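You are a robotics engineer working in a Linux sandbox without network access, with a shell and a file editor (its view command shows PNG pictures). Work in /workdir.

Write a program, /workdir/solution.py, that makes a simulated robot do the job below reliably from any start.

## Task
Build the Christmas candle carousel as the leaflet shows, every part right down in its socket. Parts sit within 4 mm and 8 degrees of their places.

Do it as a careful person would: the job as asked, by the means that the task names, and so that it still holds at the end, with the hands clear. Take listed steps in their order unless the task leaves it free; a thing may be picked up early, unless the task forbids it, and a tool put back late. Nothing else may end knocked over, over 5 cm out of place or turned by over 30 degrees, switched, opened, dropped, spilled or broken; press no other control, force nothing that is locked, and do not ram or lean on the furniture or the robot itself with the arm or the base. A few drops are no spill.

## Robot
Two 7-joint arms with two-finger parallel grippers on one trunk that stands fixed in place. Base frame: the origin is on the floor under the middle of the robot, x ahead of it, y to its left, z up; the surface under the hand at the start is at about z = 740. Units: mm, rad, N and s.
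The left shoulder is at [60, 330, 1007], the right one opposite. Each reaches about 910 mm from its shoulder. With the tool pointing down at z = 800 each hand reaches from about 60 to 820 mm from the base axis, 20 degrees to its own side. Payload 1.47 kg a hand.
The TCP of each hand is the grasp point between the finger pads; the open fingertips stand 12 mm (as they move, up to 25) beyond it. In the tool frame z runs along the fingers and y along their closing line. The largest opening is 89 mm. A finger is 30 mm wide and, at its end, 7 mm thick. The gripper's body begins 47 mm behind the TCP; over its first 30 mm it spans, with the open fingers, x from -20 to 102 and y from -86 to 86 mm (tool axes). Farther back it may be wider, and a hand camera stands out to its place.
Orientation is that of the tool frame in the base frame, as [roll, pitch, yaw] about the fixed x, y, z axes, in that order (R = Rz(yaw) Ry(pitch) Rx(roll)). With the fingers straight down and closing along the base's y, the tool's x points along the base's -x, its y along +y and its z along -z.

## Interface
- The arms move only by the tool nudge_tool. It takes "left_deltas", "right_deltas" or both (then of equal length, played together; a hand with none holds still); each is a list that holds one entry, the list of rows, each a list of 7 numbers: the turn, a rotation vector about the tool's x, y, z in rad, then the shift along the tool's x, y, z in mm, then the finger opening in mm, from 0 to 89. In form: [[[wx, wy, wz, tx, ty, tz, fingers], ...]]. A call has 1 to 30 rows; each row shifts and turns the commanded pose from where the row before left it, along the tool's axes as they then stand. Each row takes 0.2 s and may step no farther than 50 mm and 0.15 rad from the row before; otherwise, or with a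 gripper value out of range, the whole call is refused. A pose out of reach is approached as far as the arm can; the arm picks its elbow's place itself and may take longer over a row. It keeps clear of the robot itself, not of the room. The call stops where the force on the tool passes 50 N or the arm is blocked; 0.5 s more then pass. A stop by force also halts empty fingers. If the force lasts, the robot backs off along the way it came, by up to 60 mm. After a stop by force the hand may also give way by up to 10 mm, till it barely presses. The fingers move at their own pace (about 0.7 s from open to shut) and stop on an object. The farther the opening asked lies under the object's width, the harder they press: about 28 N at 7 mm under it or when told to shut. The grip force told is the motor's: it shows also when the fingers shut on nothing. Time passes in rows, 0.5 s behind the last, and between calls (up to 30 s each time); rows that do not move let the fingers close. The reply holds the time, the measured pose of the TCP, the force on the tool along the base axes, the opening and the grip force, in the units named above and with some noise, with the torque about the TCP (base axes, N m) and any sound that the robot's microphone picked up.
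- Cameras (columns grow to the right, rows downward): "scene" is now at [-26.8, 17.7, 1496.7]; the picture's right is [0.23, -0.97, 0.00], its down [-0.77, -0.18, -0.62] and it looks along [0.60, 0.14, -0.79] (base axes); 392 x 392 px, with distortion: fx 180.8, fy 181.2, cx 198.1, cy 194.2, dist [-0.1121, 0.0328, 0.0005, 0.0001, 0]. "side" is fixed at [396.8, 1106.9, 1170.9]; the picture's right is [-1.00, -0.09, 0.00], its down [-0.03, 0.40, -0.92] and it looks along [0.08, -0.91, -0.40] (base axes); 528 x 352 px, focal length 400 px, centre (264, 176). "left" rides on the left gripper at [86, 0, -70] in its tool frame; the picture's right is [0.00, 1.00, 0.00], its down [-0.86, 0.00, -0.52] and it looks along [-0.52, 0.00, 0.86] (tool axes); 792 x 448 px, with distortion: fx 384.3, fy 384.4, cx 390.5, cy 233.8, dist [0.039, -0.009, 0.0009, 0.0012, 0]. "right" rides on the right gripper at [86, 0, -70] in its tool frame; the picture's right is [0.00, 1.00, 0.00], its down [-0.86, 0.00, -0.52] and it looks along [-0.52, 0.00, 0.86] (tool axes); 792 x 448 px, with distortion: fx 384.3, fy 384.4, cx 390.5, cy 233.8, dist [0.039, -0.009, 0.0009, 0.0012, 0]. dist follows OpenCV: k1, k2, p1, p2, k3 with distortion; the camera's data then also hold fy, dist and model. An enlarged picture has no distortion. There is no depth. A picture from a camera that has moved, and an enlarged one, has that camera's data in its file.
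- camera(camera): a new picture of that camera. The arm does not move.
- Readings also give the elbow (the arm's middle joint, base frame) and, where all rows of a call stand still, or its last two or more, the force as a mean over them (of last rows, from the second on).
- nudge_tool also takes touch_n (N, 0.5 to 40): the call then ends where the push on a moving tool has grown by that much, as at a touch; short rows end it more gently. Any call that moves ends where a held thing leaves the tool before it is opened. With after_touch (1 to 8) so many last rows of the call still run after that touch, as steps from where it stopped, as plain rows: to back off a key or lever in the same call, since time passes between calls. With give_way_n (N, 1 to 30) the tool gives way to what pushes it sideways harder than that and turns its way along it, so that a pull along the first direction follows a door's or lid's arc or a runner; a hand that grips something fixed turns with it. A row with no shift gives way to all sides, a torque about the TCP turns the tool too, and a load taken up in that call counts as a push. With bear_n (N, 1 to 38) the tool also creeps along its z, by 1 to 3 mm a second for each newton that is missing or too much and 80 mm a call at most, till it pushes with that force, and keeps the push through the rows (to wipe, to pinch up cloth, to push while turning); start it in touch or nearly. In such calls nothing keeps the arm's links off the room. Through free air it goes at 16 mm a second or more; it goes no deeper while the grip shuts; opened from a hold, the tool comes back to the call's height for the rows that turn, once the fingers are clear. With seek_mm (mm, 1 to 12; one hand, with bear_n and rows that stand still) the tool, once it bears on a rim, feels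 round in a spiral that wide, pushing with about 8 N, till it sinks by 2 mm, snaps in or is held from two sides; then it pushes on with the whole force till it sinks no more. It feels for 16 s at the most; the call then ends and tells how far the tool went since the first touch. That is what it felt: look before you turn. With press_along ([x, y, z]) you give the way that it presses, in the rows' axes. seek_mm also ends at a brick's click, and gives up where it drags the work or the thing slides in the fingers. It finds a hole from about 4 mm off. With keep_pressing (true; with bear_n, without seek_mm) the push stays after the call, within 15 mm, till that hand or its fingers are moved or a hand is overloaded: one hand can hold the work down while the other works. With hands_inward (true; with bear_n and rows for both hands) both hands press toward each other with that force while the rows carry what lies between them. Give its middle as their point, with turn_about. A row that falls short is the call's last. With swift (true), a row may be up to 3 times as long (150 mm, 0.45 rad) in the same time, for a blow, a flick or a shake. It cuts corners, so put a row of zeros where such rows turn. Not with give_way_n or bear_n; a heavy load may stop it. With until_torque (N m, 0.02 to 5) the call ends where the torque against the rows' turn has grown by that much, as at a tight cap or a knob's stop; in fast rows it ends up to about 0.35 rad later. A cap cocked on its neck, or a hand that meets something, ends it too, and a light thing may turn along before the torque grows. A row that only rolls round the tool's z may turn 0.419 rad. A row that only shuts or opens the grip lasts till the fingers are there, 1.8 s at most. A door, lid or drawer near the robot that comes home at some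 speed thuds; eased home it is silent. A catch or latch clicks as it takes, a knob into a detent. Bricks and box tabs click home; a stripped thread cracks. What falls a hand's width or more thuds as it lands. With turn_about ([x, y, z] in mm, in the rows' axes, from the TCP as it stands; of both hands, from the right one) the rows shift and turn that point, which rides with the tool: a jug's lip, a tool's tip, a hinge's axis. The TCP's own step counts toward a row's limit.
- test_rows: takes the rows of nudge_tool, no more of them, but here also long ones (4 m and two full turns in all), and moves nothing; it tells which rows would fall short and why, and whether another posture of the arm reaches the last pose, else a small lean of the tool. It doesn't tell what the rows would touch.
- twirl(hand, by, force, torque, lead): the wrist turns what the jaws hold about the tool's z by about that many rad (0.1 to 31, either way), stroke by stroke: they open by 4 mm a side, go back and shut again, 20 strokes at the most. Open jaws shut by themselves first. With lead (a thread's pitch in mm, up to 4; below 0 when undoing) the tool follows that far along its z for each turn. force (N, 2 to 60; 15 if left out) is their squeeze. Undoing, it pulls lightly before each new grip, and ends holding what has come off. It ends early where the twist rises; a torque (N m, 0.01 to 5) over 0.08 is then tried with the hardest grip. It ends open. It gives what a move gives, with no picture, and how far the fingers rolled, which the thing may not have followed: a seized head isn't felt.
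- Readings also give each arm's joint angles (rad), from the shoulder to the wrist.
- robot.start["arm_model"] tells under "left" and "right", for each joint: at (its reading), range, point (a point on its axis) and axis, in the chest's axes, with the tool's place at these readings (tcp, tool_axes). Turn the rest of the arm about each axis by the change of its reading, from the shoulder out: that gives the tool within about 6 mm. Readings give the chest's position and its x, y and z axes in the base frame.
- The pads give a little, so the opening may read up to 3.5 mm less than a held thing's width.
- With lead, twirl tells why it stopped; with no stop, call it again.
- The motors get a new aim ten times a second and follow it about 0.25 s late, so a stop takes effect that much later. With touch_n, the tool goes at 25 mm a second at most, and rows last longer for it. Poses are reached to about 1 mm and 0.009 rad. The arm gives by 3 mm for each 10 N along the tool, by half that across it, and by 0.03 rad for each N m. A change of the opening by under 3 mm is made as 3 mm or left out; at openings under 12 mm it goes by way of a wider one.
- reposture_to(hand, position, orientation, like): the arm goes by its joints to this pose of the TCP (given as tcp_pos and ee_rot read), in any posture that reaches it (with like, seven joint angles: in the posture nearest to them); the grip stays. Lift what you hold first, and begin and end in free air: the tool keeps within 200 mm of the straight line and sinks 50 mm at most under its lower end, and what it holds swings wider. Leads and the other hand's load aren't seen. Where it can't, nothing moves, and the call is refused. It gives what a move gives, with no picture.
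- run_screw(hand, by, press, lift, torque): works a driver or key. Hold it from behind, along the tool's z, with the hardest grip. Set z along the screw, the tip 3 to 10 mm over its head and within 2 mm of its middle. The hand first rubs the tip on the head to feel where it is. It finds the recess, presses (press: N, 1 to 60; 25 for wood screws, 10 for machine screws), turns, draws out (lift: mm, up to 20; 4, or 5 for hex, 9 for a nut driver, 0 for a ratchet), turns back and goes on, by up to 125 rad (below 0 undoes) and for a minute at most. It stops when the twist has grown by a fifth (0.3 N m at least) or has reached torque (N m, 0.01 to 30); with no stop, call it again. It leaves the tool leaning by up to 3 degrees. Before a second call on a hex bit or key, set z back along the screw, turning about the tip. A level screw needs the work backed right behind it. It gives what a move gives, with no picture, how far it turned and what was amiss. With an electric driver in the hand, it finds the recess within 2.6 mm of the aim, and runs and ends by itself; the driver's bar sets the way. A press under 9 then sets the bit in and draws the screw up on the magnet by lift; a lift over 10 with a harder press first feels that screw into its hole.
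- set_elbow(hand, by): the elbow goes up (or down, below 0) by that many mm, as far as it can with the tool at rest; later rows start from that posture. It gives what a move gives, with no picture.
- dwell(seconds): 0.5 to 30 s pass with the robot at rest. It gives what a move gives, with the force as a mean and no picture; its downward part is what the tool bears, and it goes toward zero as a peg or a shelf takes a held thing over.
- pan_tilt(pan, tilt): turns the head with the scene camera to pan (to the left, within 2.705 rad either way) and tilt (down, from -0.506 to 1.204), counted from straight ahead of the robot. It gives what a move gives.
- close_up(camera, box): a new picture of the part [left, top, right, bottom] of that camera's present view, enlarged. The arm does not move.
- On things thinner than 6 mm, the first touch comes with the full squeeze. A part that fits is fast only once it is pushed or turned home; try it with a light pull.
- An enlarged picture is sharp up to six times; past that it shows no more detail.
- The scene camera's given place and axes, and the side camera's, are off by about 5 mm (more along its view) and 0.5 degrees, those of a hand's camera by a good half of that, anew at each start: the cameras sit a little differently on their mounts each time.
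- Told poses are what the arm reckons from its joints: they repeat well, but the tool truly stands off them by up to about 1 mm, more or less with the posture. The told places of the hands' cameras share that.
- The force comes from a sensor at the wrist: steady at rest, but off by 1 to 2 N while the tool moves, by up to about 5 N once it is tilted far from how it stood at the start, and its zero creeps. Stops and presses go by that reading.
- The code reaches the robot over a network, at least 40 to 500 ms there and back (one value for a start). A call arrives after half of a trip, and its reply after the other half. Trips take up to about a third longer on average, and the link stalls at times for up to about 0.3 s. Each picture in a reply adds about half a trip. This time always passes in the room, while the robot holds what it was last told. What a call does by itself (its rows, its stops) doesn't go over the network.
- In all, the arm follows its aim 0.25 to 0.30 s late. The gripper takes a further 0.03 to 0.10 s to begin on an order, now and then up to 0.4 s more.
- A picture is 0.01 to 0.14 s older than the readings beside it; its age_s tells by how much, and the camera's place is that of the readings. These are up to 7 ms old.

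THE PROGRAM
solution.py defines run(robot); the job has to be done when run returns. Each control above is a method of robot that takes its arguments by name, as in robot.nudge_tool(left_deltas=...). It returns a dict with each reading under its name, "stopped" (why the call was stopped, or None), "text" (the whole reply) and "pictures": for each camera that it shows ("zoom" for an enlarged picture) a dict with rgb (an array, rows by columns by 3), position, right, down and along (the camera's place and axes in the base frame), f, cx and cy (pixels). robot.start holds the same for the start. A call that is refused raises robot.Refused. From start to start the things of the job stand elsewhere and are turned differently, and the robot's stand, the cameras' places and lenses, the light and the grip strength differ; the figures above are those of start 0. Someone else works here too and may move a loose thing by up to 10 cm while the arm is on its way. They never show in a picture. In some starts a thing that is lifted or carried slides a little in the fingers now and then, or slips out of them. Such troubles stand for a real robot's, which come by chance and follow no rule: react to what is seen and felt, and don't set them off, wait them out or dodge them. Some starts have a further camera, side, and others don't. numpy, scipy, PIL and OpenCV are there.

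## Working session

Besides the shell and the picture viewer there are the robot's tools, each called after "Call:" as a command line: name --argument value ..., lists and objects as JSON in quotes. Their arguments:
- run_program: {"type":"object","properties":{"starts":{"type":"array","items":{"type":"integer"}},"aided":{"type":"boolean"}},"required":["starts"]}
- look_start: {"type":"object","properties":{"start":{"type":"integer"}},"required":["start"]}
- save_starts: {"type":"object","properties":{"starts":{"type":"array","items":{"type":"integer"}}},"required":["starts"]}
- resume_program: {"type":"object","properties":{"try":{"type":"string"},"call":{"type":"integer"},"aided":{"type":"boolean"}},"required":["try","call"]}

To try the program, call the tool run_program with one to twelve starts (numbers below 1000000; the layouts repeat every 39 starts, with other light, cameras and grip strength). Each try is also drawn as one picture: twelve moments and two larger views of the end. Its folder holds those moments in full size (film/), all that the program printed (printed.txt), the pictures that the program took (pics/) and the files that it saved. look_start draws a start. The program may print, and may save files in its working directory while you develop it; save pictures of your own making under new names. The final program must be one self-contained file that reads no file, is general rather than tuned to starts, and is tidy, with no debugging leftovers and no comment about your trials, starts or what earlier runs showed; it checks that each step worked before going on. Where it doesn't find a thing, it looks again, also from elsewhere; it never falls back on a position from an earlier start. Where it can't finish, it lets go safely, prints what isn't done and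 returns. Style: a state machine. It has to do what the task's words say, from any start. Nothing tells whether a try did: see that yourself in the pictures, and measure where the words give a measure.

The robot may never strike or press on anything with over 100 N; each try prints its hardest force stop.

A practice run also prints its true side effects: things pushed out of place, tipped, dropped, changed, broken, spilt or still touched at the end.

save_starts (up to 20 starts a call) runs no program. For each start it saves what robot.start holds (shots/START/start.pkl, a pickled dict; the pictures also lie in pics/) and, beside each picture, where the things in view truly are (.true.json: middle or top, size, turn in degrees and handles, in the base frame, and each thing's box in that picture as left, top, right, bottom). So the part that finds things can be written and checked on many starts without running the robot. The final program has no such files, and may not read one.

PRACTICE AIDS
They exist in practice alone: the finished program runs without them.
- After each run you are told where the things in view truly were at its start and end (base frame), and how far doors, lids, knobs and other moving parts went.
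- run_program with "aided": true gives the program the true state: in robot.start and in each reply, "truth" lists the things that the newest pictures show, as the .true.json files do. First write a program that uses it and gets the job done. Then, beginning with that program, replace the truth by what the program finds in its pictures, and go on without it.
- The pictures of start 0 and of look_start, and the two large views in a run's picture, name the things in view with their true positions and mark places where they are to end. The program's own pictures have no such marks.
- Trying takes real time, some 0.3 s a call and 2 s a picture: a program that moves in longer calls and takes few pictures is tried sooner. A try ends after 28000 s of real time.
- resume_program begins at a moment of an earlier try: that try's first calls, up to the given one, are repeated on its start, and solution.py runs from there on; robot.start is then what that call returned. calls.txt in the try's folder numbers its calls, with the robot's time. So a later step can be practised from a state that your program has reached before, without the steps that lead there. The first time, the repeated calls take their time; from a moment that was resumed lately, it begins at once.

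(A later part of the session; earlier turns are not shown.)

```bash
cd /workdir && grep -v "# DBG$" src/e_find.py
```

```text
# ---------------------------------------------------------------- finding things on the table

TABLE_Z = 740.0
ON_TABLE = (0.01, 0.01, 1.0, 20.0, 20.0, 1.0)
ANYHOW = (0.1, 0.1, 0.2, 8.0, 8.0, 3.0)
UNSEEN = 255


class Chart:
    """The views laid over one another as seen from above, at any height over the table."""

    CELL = 2.5
    CORNER = np.array([100.0, -800.0])
    SHAPE = (720, 440)

    def __init__(self, views, known=(), table=None, screens=()):
        self.views = views
        self.pictures = [view.materials.copy() for view in views]
        self.levels = {}
        self.off_table = np.zeros(self.SHAPE, bool)
        if table is not None:
            corners = np.round((table - self.CORNER) / self.CELL).astype(np.int32)
            outside = cv2.fillConvexPoly(np.ones(self.SHAPE), corners, 0)
            self.off_table = cv2.polylines(outside, [corners], True, 0, 16) > 0
        for view, picture in zip(views, self.pictures):
            picture[view.cover([*view.screens, *screens]).any(0)] = UNSEEN
        self.leave_out(known)

    def leave_out(self, bodies):
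        """Blanks these bodies, but not what lies on them in other colours."""
        for view, picture in zip(self.views, self.pictures):
            picture[np.take_along_axis(view.cover(bodies), view.materials[None], 0)[0]] = UNSEEN
        self.levels.clear()

    def place(self, cells):
        return self.CORNER + self.CELL * np.asarray(cells, float)

    def warp(self, view, picture, height):
        to_world = np.array([[self.CELL, 0, self.CORNER[0]], [0, self.CELL, self.CORNER[1]],
                             [0, 0, TABLE_Z + height], [0, 0, 1]])
        K = np.array([[view.f, 0, view.centre[0]], [0, view.f, view.centre[1]], [0, 0, 1]])
        H = K @ inv(view.T)[:3] @ to_world
        flat_view = cv2.warpPerspective(picture, H, self.SHAPE[::-1], flags=cv2.INTER_NEAREST | cv2.WARP_INVERSE_MAP,
                                        borderValue=UNSEEN)
        rows, columns = np.ogrid[:self.SHAPE[0], :self.SHAPE[1]]
        flat_view[H[2, 0] * columns + H[2, 1] * rows + H[2, 2] < 20] = UNSEEN
        return flat_view

    def level(self, height):
        """For each material, the share of the views that show it in each cell."""
        if height not in self.levels:
            stack = np.array([self.warp(v, p, height) for v, p in zip(self.views, self.pictures)])
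            stack[:, self.off_table] = UNSEEN
            seen = np.maximum(np.sum(stack != UNSEEN, 0), 1)
            self.levels[height] = [(np.sum(stack == m, 0) / seen).astype(np.float32) for m in range(DARK)]
        return self.levels[height]

    def table(self):
        """The table top's outline."""
        green = cv2.morphologyEx((self.level(0)[TABLE] > 0.6).astype(np.uint8), cv2.MORPH_OPEN, np.ones((7, 7)))
        outlines, _ = cv2.findContours(green, cv2.RETR_EXTERNAL, cv2.CHAIN_APPROX_SIMPLE)
        largest = max(map(cv2.contourArea, outlines))
        corners = np.vstack([o[:, 0] for o in outlines if cv2.contourArea(o) > 0.03 * largest])
        return cv2.convexHull(self.place(corners).astype(np.float32))[:, 0]

    def matches(self, mesh, rest, height, period, count):
        """The best places (score, pose) for a mesh that rests so, judged at this height."""
        points, face = mesh.surface(1.5)
        points, material = apply(rest, points), mesh.material[face]
        order = np.argsort(points[:, 2])
        order = order[points[order, 2] < height + 25]
        points, material = points[order], material[order]
        middle = (points.max(0) + points.min(0)) / 2 * [1, 1, 0]
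        extent = np.linalg.norm((points - middle)[:, :2], axis=1).max()
        half = int(extent / self.CELL) + 5
        shares = self.level(height)
        best, best_yaw = np.full(self.SHAPE, -1, np.float32), np.zeros(self.SHAPE, np.float32)
        for yaw in np.linspace(0, period, int(period * extent / 9) + 1, endpoint=False):
            cells = np.round(((points - middle) @ rot(Z * yaw).T)[:, :2] / self.CELL).astype(int) + half
            plan = np.zeros((2 * half + 1,) * 2, np.uint8)
            plan[cells[:, 1], cells[:, 0]] = material
            rim = (cv2.dilate(plan, np.ones((7, 7))) > 0) & (cv2.dilate(plan, np.ones((3, 3))) == 0)
            areas = np.bincount(plan.ravel(), minlength=DARK)[:DARK] * (np.arange(DARK) != TABLE)
            weights = np.sqrt(areas) / np.sqrt(areas).sum()
            score = 0
            for m in np.nonzero(areas > 0.03 * areas.sum())[0]:
                kernel = (plan == m) * weights[m] / areas[m] - (m == areas.argmax()) * 0.7 * rim / rim.sum()
                score = score + cv2.filter2D(shares[m], -1, kernel.astype(np.float32))
            best_yaw[score > best] = yaw
            best = np.maximum(best, score)
        found = []
        for _ in range(count):
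            row, column = np.unravel_index(best.argmax(), self.SHAPE)
            pose = flat(*self.place((column, row)), TABLE_Z, best_yaw[row, column]) @ frame(-middle) @ rest
            found.append((float(best[row, column]), pose))
            cv2.circle(best, (int(column), int(row)), 7, -1, -1)
        return found

    def agreement(self, poses, points, material):
        """For each pose, how well the points show in their own colours; each material counts about alike."""
        weight = np.bincount(material)[material] ** -0.7
        world, score = carried(poses, points), np.zeros(len(poses))
        for view, picture in zip(self.views, self.pictures):
            if view.inside(view.project(world.mean((0, 1)))):
                u, v = np.moveaxis(np.clip(np.round(view.project(world)).astype(int), 0, view.size - 1), -1, 0)
                score += ((picture[v, u] == material) + 0.4 * (picture[v, u] == UNSEEN)) @ weight
        return score

    def best_lean(self, pose):
        """A leaning turntable turned and shifted to where its disc and its shaft show."""
        points, face = TURNTABLE.mesh.surface(6)
        material, disc = TURNTABLE.mesh.material[face], apply(pose, (0, 0, 27))
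        poses = np.array([shifted(turned(pose, Z * yaw, disc), (x, y, 0)) for yaw in np.arange(0, 2 * PI, 0.07)
                          for x in range(-6, 7, 3) for y in range(-6, 7, 3)])
        return poses[self.agreement(poses, points[material != RED], material[material != RED]).argmax()]

    def best_tumble(self, kind, pose):
        """A part that may lie on something or lean on it, rolled, tilted and raised to where it shows."""
        random, mesh = np.random.default_rng(0), kind.mesh
        points, face = mesh.surface(5)
        roll = 4 * X * (kind is VANE)
        poses = np.array([pose @ turned(np.eye(4), roll * random.normal(), NECK) for _ in range(30)])
        for scale in 0.8 ** np.arange(12):
            turns = Rotation.from_rotvec(random.normal(0, 0.25 * scale, (16 * len(poses), 3))).as_matrix()
            poses = np.repeat(poses, 16, 0)
            middles = carried(poses, mesh.middle[None])[:, 0] + random.normal(0, 8 * scale, (len(poses), 3))
            poses[:, :3, :3] = turns @ poses[:, :3, :3]
            poses[:, :3, 3] = middles - poses[:, :3, :3] @ mesh.middle
            poses[:, 2, 3] += np.maximum(0, TABLE_Z - carried(poses, points)[..., 2].min(1))
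            poses = poses[np.argsort(-self.agreement(poses, points, mesh.material[face]))[:30]]
        return poses[0]


def likeness(mesh, pose, views, others=()):
    """The share of the mesh's visible surface that shows in its own colours, and how much of it is seen."""
    points, face = mesh.surface(3 if mesh.radius < 100 else 6)
    points, normals, material = apply(pose, points), mesh.normal[face] @ pose[:3, :3].T, mesh.material[face]
    agree, total = 0, 0
    for view in views:
        seen = apply(inv(view.T), points)
        facing = np.sum(normals * unit(view.T[:3, 3] - points), 1) > 0.4
        k = np.nonzero(facing & (material != DARK) & (seen[:, 2] > 20) & view.inside(view.pixels(seen)))[0]
        k = k[~view.hidden(seen[k], [(mesh, pose), *others, *view.screens])]
        u, v = np.round(view.pixels(seen[k])).astype(int).T
        agree, total = agree + np.sum(view.materials[v, u] == material[k]), total + len(k)
    return agree / max(total, 1), total / len(points)


def sighting(view, mesh, pose, others, reach):
    """The mesh's edges in a view whose camera may still be off, or None if it does not show well."""
    start = slide_to_edges(view, mesh, pose, (0, 0, 0, 20, 20, 1), reach, others)
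    fit = fit_pose(mesh, start, [view], (0.02, 0.02, 0.05, reach, reach, 4), 0.4 * reach, others)
    return fit.matches[0] if fit.share > 0.65 and fit.points > 50 else None


def finger_sighting(view):
    bare = copy.copy(view)
    bare.screens = [block_behind_fingers(view)]
    match = sighting(bare, finger_mesh(view.gap, pieces=3), view.tool, [], 5)
    return match and (view, *match[1:])


def block_behind_fingers(view):
    tip = fingertip(view.gap)
    return Mesh(block((-16, 16), (-70, 70), (tip - 45, tip - 28), DARK)), view.tool


def adjust_cameras(bodies, views):
    """Corrects the cameras' mounts so that all views agree on the fingers and on the bodies (mesh, pose).

    Each view may itself be off a little, as the told poses are.
    """
    spread = []

    def unknown(turn, shift):
        spread.append(np.r_[np.broadcast_to(turn, 3), np.broadcast_to(shift, 3)])
        return len(spread) - 1

    starts = [frame((*pose[:2, 3], TABLE_Z), rot(swing(pose[:3, 2], Z)) @ pose[:3, :3]) for _, pose in bodies]
    of_body = [unknown((0.003, 0.003, 1), (30, 30, 0.3)) for _ in bodies]
    of_camera = {view.camera: unknown(0.006, 2.5) for view in views}
    of_fingers = {view.camera: unknown(0.004, 0.25) for view in views}
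    sightings = []
    for view in views:
        c, j = of_camera[view.camera], unknown(0.001, 0.5)
        sightings.append((finger_sighting(view), view.tool, of_fingers[view.camera], unknown(1e-4, 0.1), c))
        for k, (mesh, pose) in enumerate(bodies):
            sightings.append((sighting(view, mesh, pose, bodies[:k] + bodies[k + 1:], 10), starts[k], of_body[k], j, c))
    spread = np.array(spread)
    x = np.zeros_like(spread)

    def motion(k):
        return frame(x[k, 3:], rot(x[k, :3]))

    for scale in (20, 10, 5, 2, 1, 0.7, 0.7, 0.7):
        information, pull = np.diag(1 / spread.ravel() ** 2), -(x / spread ** 2).ravel()
        for match, start, k, j, c in sightings:
            if match:
                view, points, normal, target, clear, _ = match
                T = inv(view.told @ motion(j) @ motion(c)) @ start @ motion(k)
                seen = apply(T, points)
                miss, slope = edge_misses(view, seen, normal, target)
                of_eye = -np.c_[np.cross(seen, slope), slope]
                J = np.c_[np.cross(points, slope @ T[:3, :3]), slope @ T[:3, :3], of_eye, of_eye]
                weight = clear / (1 + (miss / scale) ** 2) ** 2 / 2
                columns = (6 * np.array([[k], [j], [c]]) + np.arange(6)).ravel()
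                information[np.ix_(columns, columns)] += J.T @ (J * weight[:, None])
                pull[columns] += J.T @ (miss * weight)
        x += np.linalg.solve(information, pull).reshape(-1, 6)
    for camera, c in of_camera.items():
        camera.correction = motion(c)


def edge_strength(view, mesh, pose, others):
    points, directions = contour(view, mesh, pose, others, count=200)
    if len(points) == 0:
        return 0.0
    uv, normal = edge_normals(view, pose, points, directions)
    step = max(1.0, 0.8 * view.scale_at(pose[:3, 3]))
    change = view.sample(uv + step * normal, round(step)) - view.sample(uv - step * normal, round(step))
    return np.minimum(np.linalg.norm(change, axis=1), 0.15).mean()


def best_spin(kind, pose, views, others):
    """The pose turned about its own axis to where its rings or holes meet the pictures' edges."""
    poses = [pose @ flat(0, 0, 0, a) for a in np.arange(-kind.period / 2, kind.period / 2, 0.085)]
    return max(poses, key=lambda T: sum(edge_strength(view, kind.mesh, T, others) for view in views))


def vane_rests(pose):
    """A vane in each of its rests with its blade where this pose has it; they look much alike."""
    blade = NECK + 65 * X
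    place = flat(*apply(pose, blade)[:2], TABLE_Z, bearing_of(pose[:3, 0]))
    return [place @ shifted(rest, -apply(rest, blade) * [1, 1, 0]) for rest, _ in VANE.rests]


def best_views(mesh, pose, views, others):
    amounts = [likeness(mesh, pose, [view], others)[1] for view in views]
    return [views[k] for k in np.argsort(amounts)[::-1][:3] if amounts[k] > max(0.4 * max(amounts), 0.02)]


def lying_on(block, kind, views, others):
    """The likeliest poses of a part on a wooden block, where its colour does not show it but its edges do."""
    views, rest = best_views(*block.body, views, others), kind.rests[-1][0]
    length, _, top = block.kind.mesh.V.max(0)
    centred = shifted(rest, -apply(rest, kind.mesh.middle) * [1, 1, 0])
    starts = [block.pose @ flat(x * length, 0, top, yaw) @ centred
              for x in (-0.6, 0, 0.6) for yaw in np.arange(0, PI, 0.07)]
    poses = [slide_to_edges(view, kind.mesh, start, (0, 0, 0, 20, 20, 1), 30, others)
             for view in views[:1] for start in starts]
    return sorted(poses, key=lambda pose: sum(edge_strength(view, kind.mesh, pose, others) for view in views))[-6:]


def locate(kind, pose, views, others, spread, reach, pivot=None):
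    """Fits a thing near this pose in the views that show it best. Returns the fit and its likeness."""
    best = best_views(kind.mesh, pose, views, others)
    if not best:
        return Fit(pose), 0.0
    guesses, fits = [(pose, spread, 0)], []
    if kind is VANE and apply(pose, kind.mesh.V)[:, 2].min() < TABLE_Z + 6:
        guesses = [(rest, (0.015, 0.015, 0.2, 8, 8, 0.5), 0.1) for rest in vane_rests(pose)]
        if all(angle_between(rest[:3, 2], pose[:3, 2]) > 0.15 for rest in vane_rests(pose)):
            guesses.append((pose, ANYHOW, 0))
    for pose, spread, favour in guesses:
        start = slide_to_edges(best[0], kind.mesh, pose, spread, reach, others)
        if kind in (HUB, TURNTABLE):
            starts = [start]
            if kind is TURNTABLE:
                starts += [turned(T, tilt * heading(k * PI / 3), apply(T, 12 * Z))
                           for T, tilt in ((pose, 0.07), (start, 0.04)) for k in range(6)]
            rough = [fit_pose(kind.mesh, T, best, spread, 4, others, pivot, pose) for T in starts]
            start = pose = best_spin(kind, max(rough, key=lambda fit: fit.share).pose, best, others)
        fits += [(fit_pose(kind.mesh, T, best, spread, width, others, pivot, pose), favour)
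                 for T, width in ((pose, 2.5), (start, 0.6 * reach + 1))]
    fit, _ = max(fits, key=lambda entry: entry[0].share + entry[1])
    return fit, likeness(kind.mesh, fit.pose, best, others)[0]


def nearest_fit(kind, seat, pose):
    """The seat turned about its axis as near to the pose as the part's shape allows."""
    yaw = bearing_of((inv(seat) @ pose)[:3, 0])
    return seat @ flat(0, 0, 0, yaw - wrap(yaw, kind.period) if kind in (CROSS, VANE) else yaw)


def misfit(kind, seat, pose):
    """How far a part is from sitting in a seat, in mm and rad."""
    error = inv(nearest_fit(kind, seat, pose)) @ pose
    return norm(error[:3, 3]), norm(rotvec(error[:3, :3]))


class Thing:
    """A thing on the table; a part that is built in also knows its holder and which seat of it it has."""

    def __init__(self, kind, pose):
        self.kind, self.pose = kind, pose
        self.holder, self.seat = None, None

    def __str__(self):
        return f'{self.kind.name} at {self.middle.round().astype(int).tolist()}'

    @property
    def spread(self):
        """How far its pose may be off, by the way in which it stands."""
        if self.holder and self.kind not in (TURNTABLE, HUB):
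            return (0.02, 0.02, 0.05, 2, 2, 3) if self.kind is CROSS else (0.04, 0.04, 0.05, 0.6, 0.6, 3)
        standing = self.pose[2, 2] > 0.998 and self.pose[2, 3] < TABLE_Z + 3 and self.kind is not TURNTABLE
        return (0.005, 0.005, 0.2, 8, 8, 0.8) if standing else (0.04, 0.04, 0.2, 8, 8, 1)

    @property
    def pivot(self):
        return 0 * Z if self.holder else self.kind.mesh.middle

    @property
    def pin_up(self):
        return self.kind is VANE and self.pose[2, 2] < -0.3

    @property
    def body(self):
        return self.kind.mesh, self.pose

    @property
    def middle(self):
        return apply(self.pose, self.kind.mesh.middle)

    def points(self, spacing=4):
        return apply(self.pose, self.kind.mesh.surface(spacing)[0])


class Scene:
    """Everything that is known to stand on the table. It is upset once a step has gone wrong."""

    KINDS = (LEAFLET, BASE, TURNTABLE, CROSS, POST_RACK, VANE_RACK, POST, CANDLE, STAND, HUB, VANE, TREE)

    def __init__(self):
        self.things = []
        self.table = None
        self.upset = False

    def all(self, kind):
        return [thing for thing in self.things if thing.kind is kind]

    def one(self, kind):
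        return next(iter(self.all(kind)), None)

    def missing(self):
        return [kind for kind in self.KINDS if len(self.all(kind)) < kind.count]

    def bodies(self, *without):
        return [thing.body for thing in self.things if thing not in without]

    def cloud(self, *without):
        return np.vstack([np.zeros((1, 3))] + [thing.points(12 if thing.kind is LEAFLET else 4)
                                               for thing in self.things if thing not in without])

    def riders(self, holder):
        return [rider for thing in self.things if thing.holder is holder for rider in (thing, *self.riders(thing))]

    def move(self, thing, pose):
        """Gives a thing a new pose; what is built into it goes along."""
        motion = pose @ inv(thing.pose)
        for rider in self.riders(thing):
            rider.pose = motion @ rider.pose
        thing.pose = pose

    def forget(self, thing):
        gone = [thing, *self.riders(thing)]
        self.things = [other for other in self.things if other not in gone]

    def loose(self, kind):
        return [thing for thing in self.all(kind) if thing.seat is None]

    def wanting(self):
        """How many parts of each kind are still to be built in, in the leaflet's order."""
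        counts = {kind: kind.count - sum(thing.seat is not None for thing in self.all(kind)) for kind in SEATS}
        return {kind: count for kind, count in counts.items() if count}

    def free_seats(self, kind):
        """The poses of the seats for this kind that are still empty, by their numbers."""
        holder = self.one(SEATS[kind].holder) if kind in SEATS else None
        if not holder or not (holder.holder or holder.kind is BASE):
            return {}
        taken = [thing.seat for thing in self.all(kind)]
        return {k: holder.pose @ pose for k, pose in enumerate(SEATS[kind].poses) if k not in taken}

    def assign(self, thing, slack=1.0):
        """Notes the seat in which a part sits, if it does."""
        thing.holder, thing.seat = None, None
        for k, seat in self.free_seats(thing.kind).items():
            distance, angle = misfit(thing.kind, seat, thing.pose)
            if distance < 3.2 * slack and angle < 0.11 * slack:
                thing.holder, thing.seat = self.one(SEATS[thing.kind].holder), k

    def built_over(self, thing):
        """Whether other parts keep this one from being taken out again."""
        return bool(self.riders(thing)) or thing.kind in (POST, TREE) and any(t.holder for t in self.all(CROSS))

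    def on_table(self, point):
        """How far this point lies inside the table's outline."""
        return cv2.pointPolygonTest(self.table, (float(point[0]), float(point[1])), True)

    def is_new(self, kind, pose):
        middle = apply(pose, kind.mesh.middle)
        return self.on_table(middle) > -5 and all(norm(thing.middle - middle) > 12 for thing in self.things)

    def is_borne(self, kind, pose):
        """Whether a thing could rest so: as low as it does on the table, or else against another thing."""
        highest = max(apply(rest, kind.mesh.middle)[2] for rest, _ in kind.rests)
        if apply(pose, kind.mesh.middle)[2] < TABLE_Z + highest + 10 or kind not in SEATS:
            return True
        return cKDTree(self.cloud()).query(Thing(kind, pose).points())[0].min() < 12

    def rack_of(self, thing):
        """The rack in which a part stands, if it does."""
        return next((rack for rack in self.things for kind, slot in rack.kind.slots
                     if kind is thing.kind and norm((rack.pose @ slot - thing.pose)[:3, 3]) < 10), None)

    def half_in(self, thing):
        """The number of the seat in which a part stands without being right down, if it does."""
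        for k, seat in self.free_seats(thing.kind).items():
            error = inv(seat) @ thing.pose
            if norm(error[:2, 3]) < 4 and error[2, 3] < 0.7 * SEATS[thing.kind].depth and error[2, 2] > 0.98:
                return k
        return None

    def relocate(self, thing, views, reach):
        """Fits a known thing anew. Once vanes cover the hub's holes, it is they that show how it is turned."""
        others, vanes = self.bodies(thing), self.riders(thing) if thing.kind is HUB else []
        if len(vanes) < 3:
            return locate(thing.kind, thing.pose, views, others, thing.spread, reach, thing.pivot)
        rotor = Mesh(*[(apply(inv(thing.pose) @ part.pose, vertices), faces, material)
                       for part in (thing, *vanes) for vertices, faces, material in part.kind.mesh.pieces])
        rest = self.bodies(thing, *vanes)
        views = best_views(rotor, thing.pose, views, rest)
        fits = [fit_pose(rotor, thing.pose @ flat(0, 0, 0, spin), views, thing.spread, 5, rest, thing.pivot)
                for spin in np.arange(-0.5, 0.51, 0.1)]
        pose = max(fits, key=lambda fit: fit.share).pose
        others = rest + [(VANE.mesh, pose @ inv(thing.pose) @ vane.pose) for vane in vanes]
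        fit = fit_pose(HUB.mesh, pose, views, (0.04, 0.04, 0.01, 8, 8, 1), 2, others, thing.pivot)
        return fit, likeness(HUB.mesh, fit.pose, views, others)[0]

    def review(self, views, *held):
        """Looks for each thing where it was, and forgets it if it is no longer there."""
        for thing in sorted(self.things, key=lambda thing: self.KINDS.index(thing.kind)):
            others, seated = self.bodies(thing), thing.holder is not None
            if thing not in self.things or thing in held or likeness(*thing.body, views, others)[1] < 0.1:
                continue
            fit, alike = self.relocate(thing, views, 5)
            if min(fit.share, alike) > (0.7 if thing.kind in SEATS else 0.55):
                before = thing.pose
                self.move(thing, fit.pose)
                if not self.built_over(thing):
                    self.assign(thing, 1.25 if seated else 1)
                if seated and thing.holder and thing.kind not in (TURNTABLE, CROSS, HUB):
                    thing.pose = before
            elif not seated or fit.share + alike < 0.7:
                self.forget(thing)

    def candidates(self, kind, chart):
        """Lists of poses in which to look for a kind of thing, each with how far off and how likely they are."""
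        slots = [rack.pose @ slot for rack in self.things for held, slot in rack.kind.slots if held is kind]
        yield [*self.free_seats(kind).values(), *slots], (0.03, 0.03, 0.03, 2, 2, 1), 3, 0.15
        for rest, height in kind.rests:
            wanted = kind.count - len(self.all(kind))
            if wanted:
                upright = rest[2, 2] > 0.999
                matches = chart.matches(kind.mesh, rest, height, kind.period if upright else 2 * PI, wanted + 2)
                poses = [pose for score, pose in matches if score > 0.3]
                if kind is TURNTABLE and not upright:
                    poses = [chart.best_lean(pose) for pose in poses[:2]]
                if kind is LEAFLET:
                    poses = [pose if pose[0, 0] > 0 else pose @ flat(193, 0, 0, PI) for pose in poses]
                loose = kind is TURNTABLE or not upright
                yield poses, (0.06, 0.06, 0.3, 8, 8, 2) if loose else ON_TABLE, 25 if kind is LEAFLET else 8, 0
        rests = kind.rests[::2] if kind is TURNTABLE else kind.rests[-1:] if kind in SEATS else []
        for (rest, height), lift in itertools.product(rests, (0, 20)):
            wanted = kind.count - len(self.all(kind))
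            if wanted:
                matches = chart.matches(kind.mesh, shifted(rest, lift * Z), height + lift, 2 * PI, wanted + 1)
                poses = [chart.best_tumble(kind, pose) for score, pose in matches if score > 0.2]
                poses += [pose @ turned(np.eye(4), PI * X, NECK) for pose in poses if kind is VANE]
                yield poses, ANYHOW, 5, -0.1
        for block in self.all(POST_RACK) + self.all(VANE_RACK) + self.all(STAND) if kind is POST else ():
            if kind in self.missing():
                yield lying_on(block, kind, chart.views, self.bodies(block)), ANYHOW, 4, -0.1

    def search(self, views):
        """Adds the missing things that the views show; a poor fit is taken only if no better one turns up."""
        chart = Chart(views, self.bodies(), self.table, [leaflet.body for leaflet in self.all(LEAFLET)])
        for kind in self.missing():
            found = []
            for poses, spread, reach, favour in self.candidates(kind, chart):
                for pose in poses:
                    if self.is_new(kind, pose) and likeness(kind.mesh, pose, views, self.bodies())[0] > 0.35:
                        fit, alike = locate(kind, pose, views, self.bodies(), spread, reach)
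                        if fit.share > (0.5 if kind in SEATS else 0.4) and alike > 0.65 and fit.points > 15:
                            found.append((fit.share + alike + favour, fit.pose))
                self.adopt(kind, [entry for entry in found if entry[0] > 1.65], chart)
            self.adopt(kind, found, chart)
        for turntable in self.loose(TURNTABLE) if STAND in self.missing() else ():
            if turntable.pose[2, 2] > 0.99:  # its disc hides the stand in which it is stuck
                self.things.append(Thing(STAND, flat(*turntable.pose[:2, 3], TABLE_Z)))

    def adopt(self, kind, found, chart):
        for _, pose in sorted(found, key=lambda entry: -entry[0]):
            if kind in self.missing() and self.is_new(kind, pose) and self.is_borne(kind, pose):
                self.things.append(Thing(kind, pose))
                self.assign(self.things[-1])
                chart.leave_out([(kind.mesh, pose)])
```

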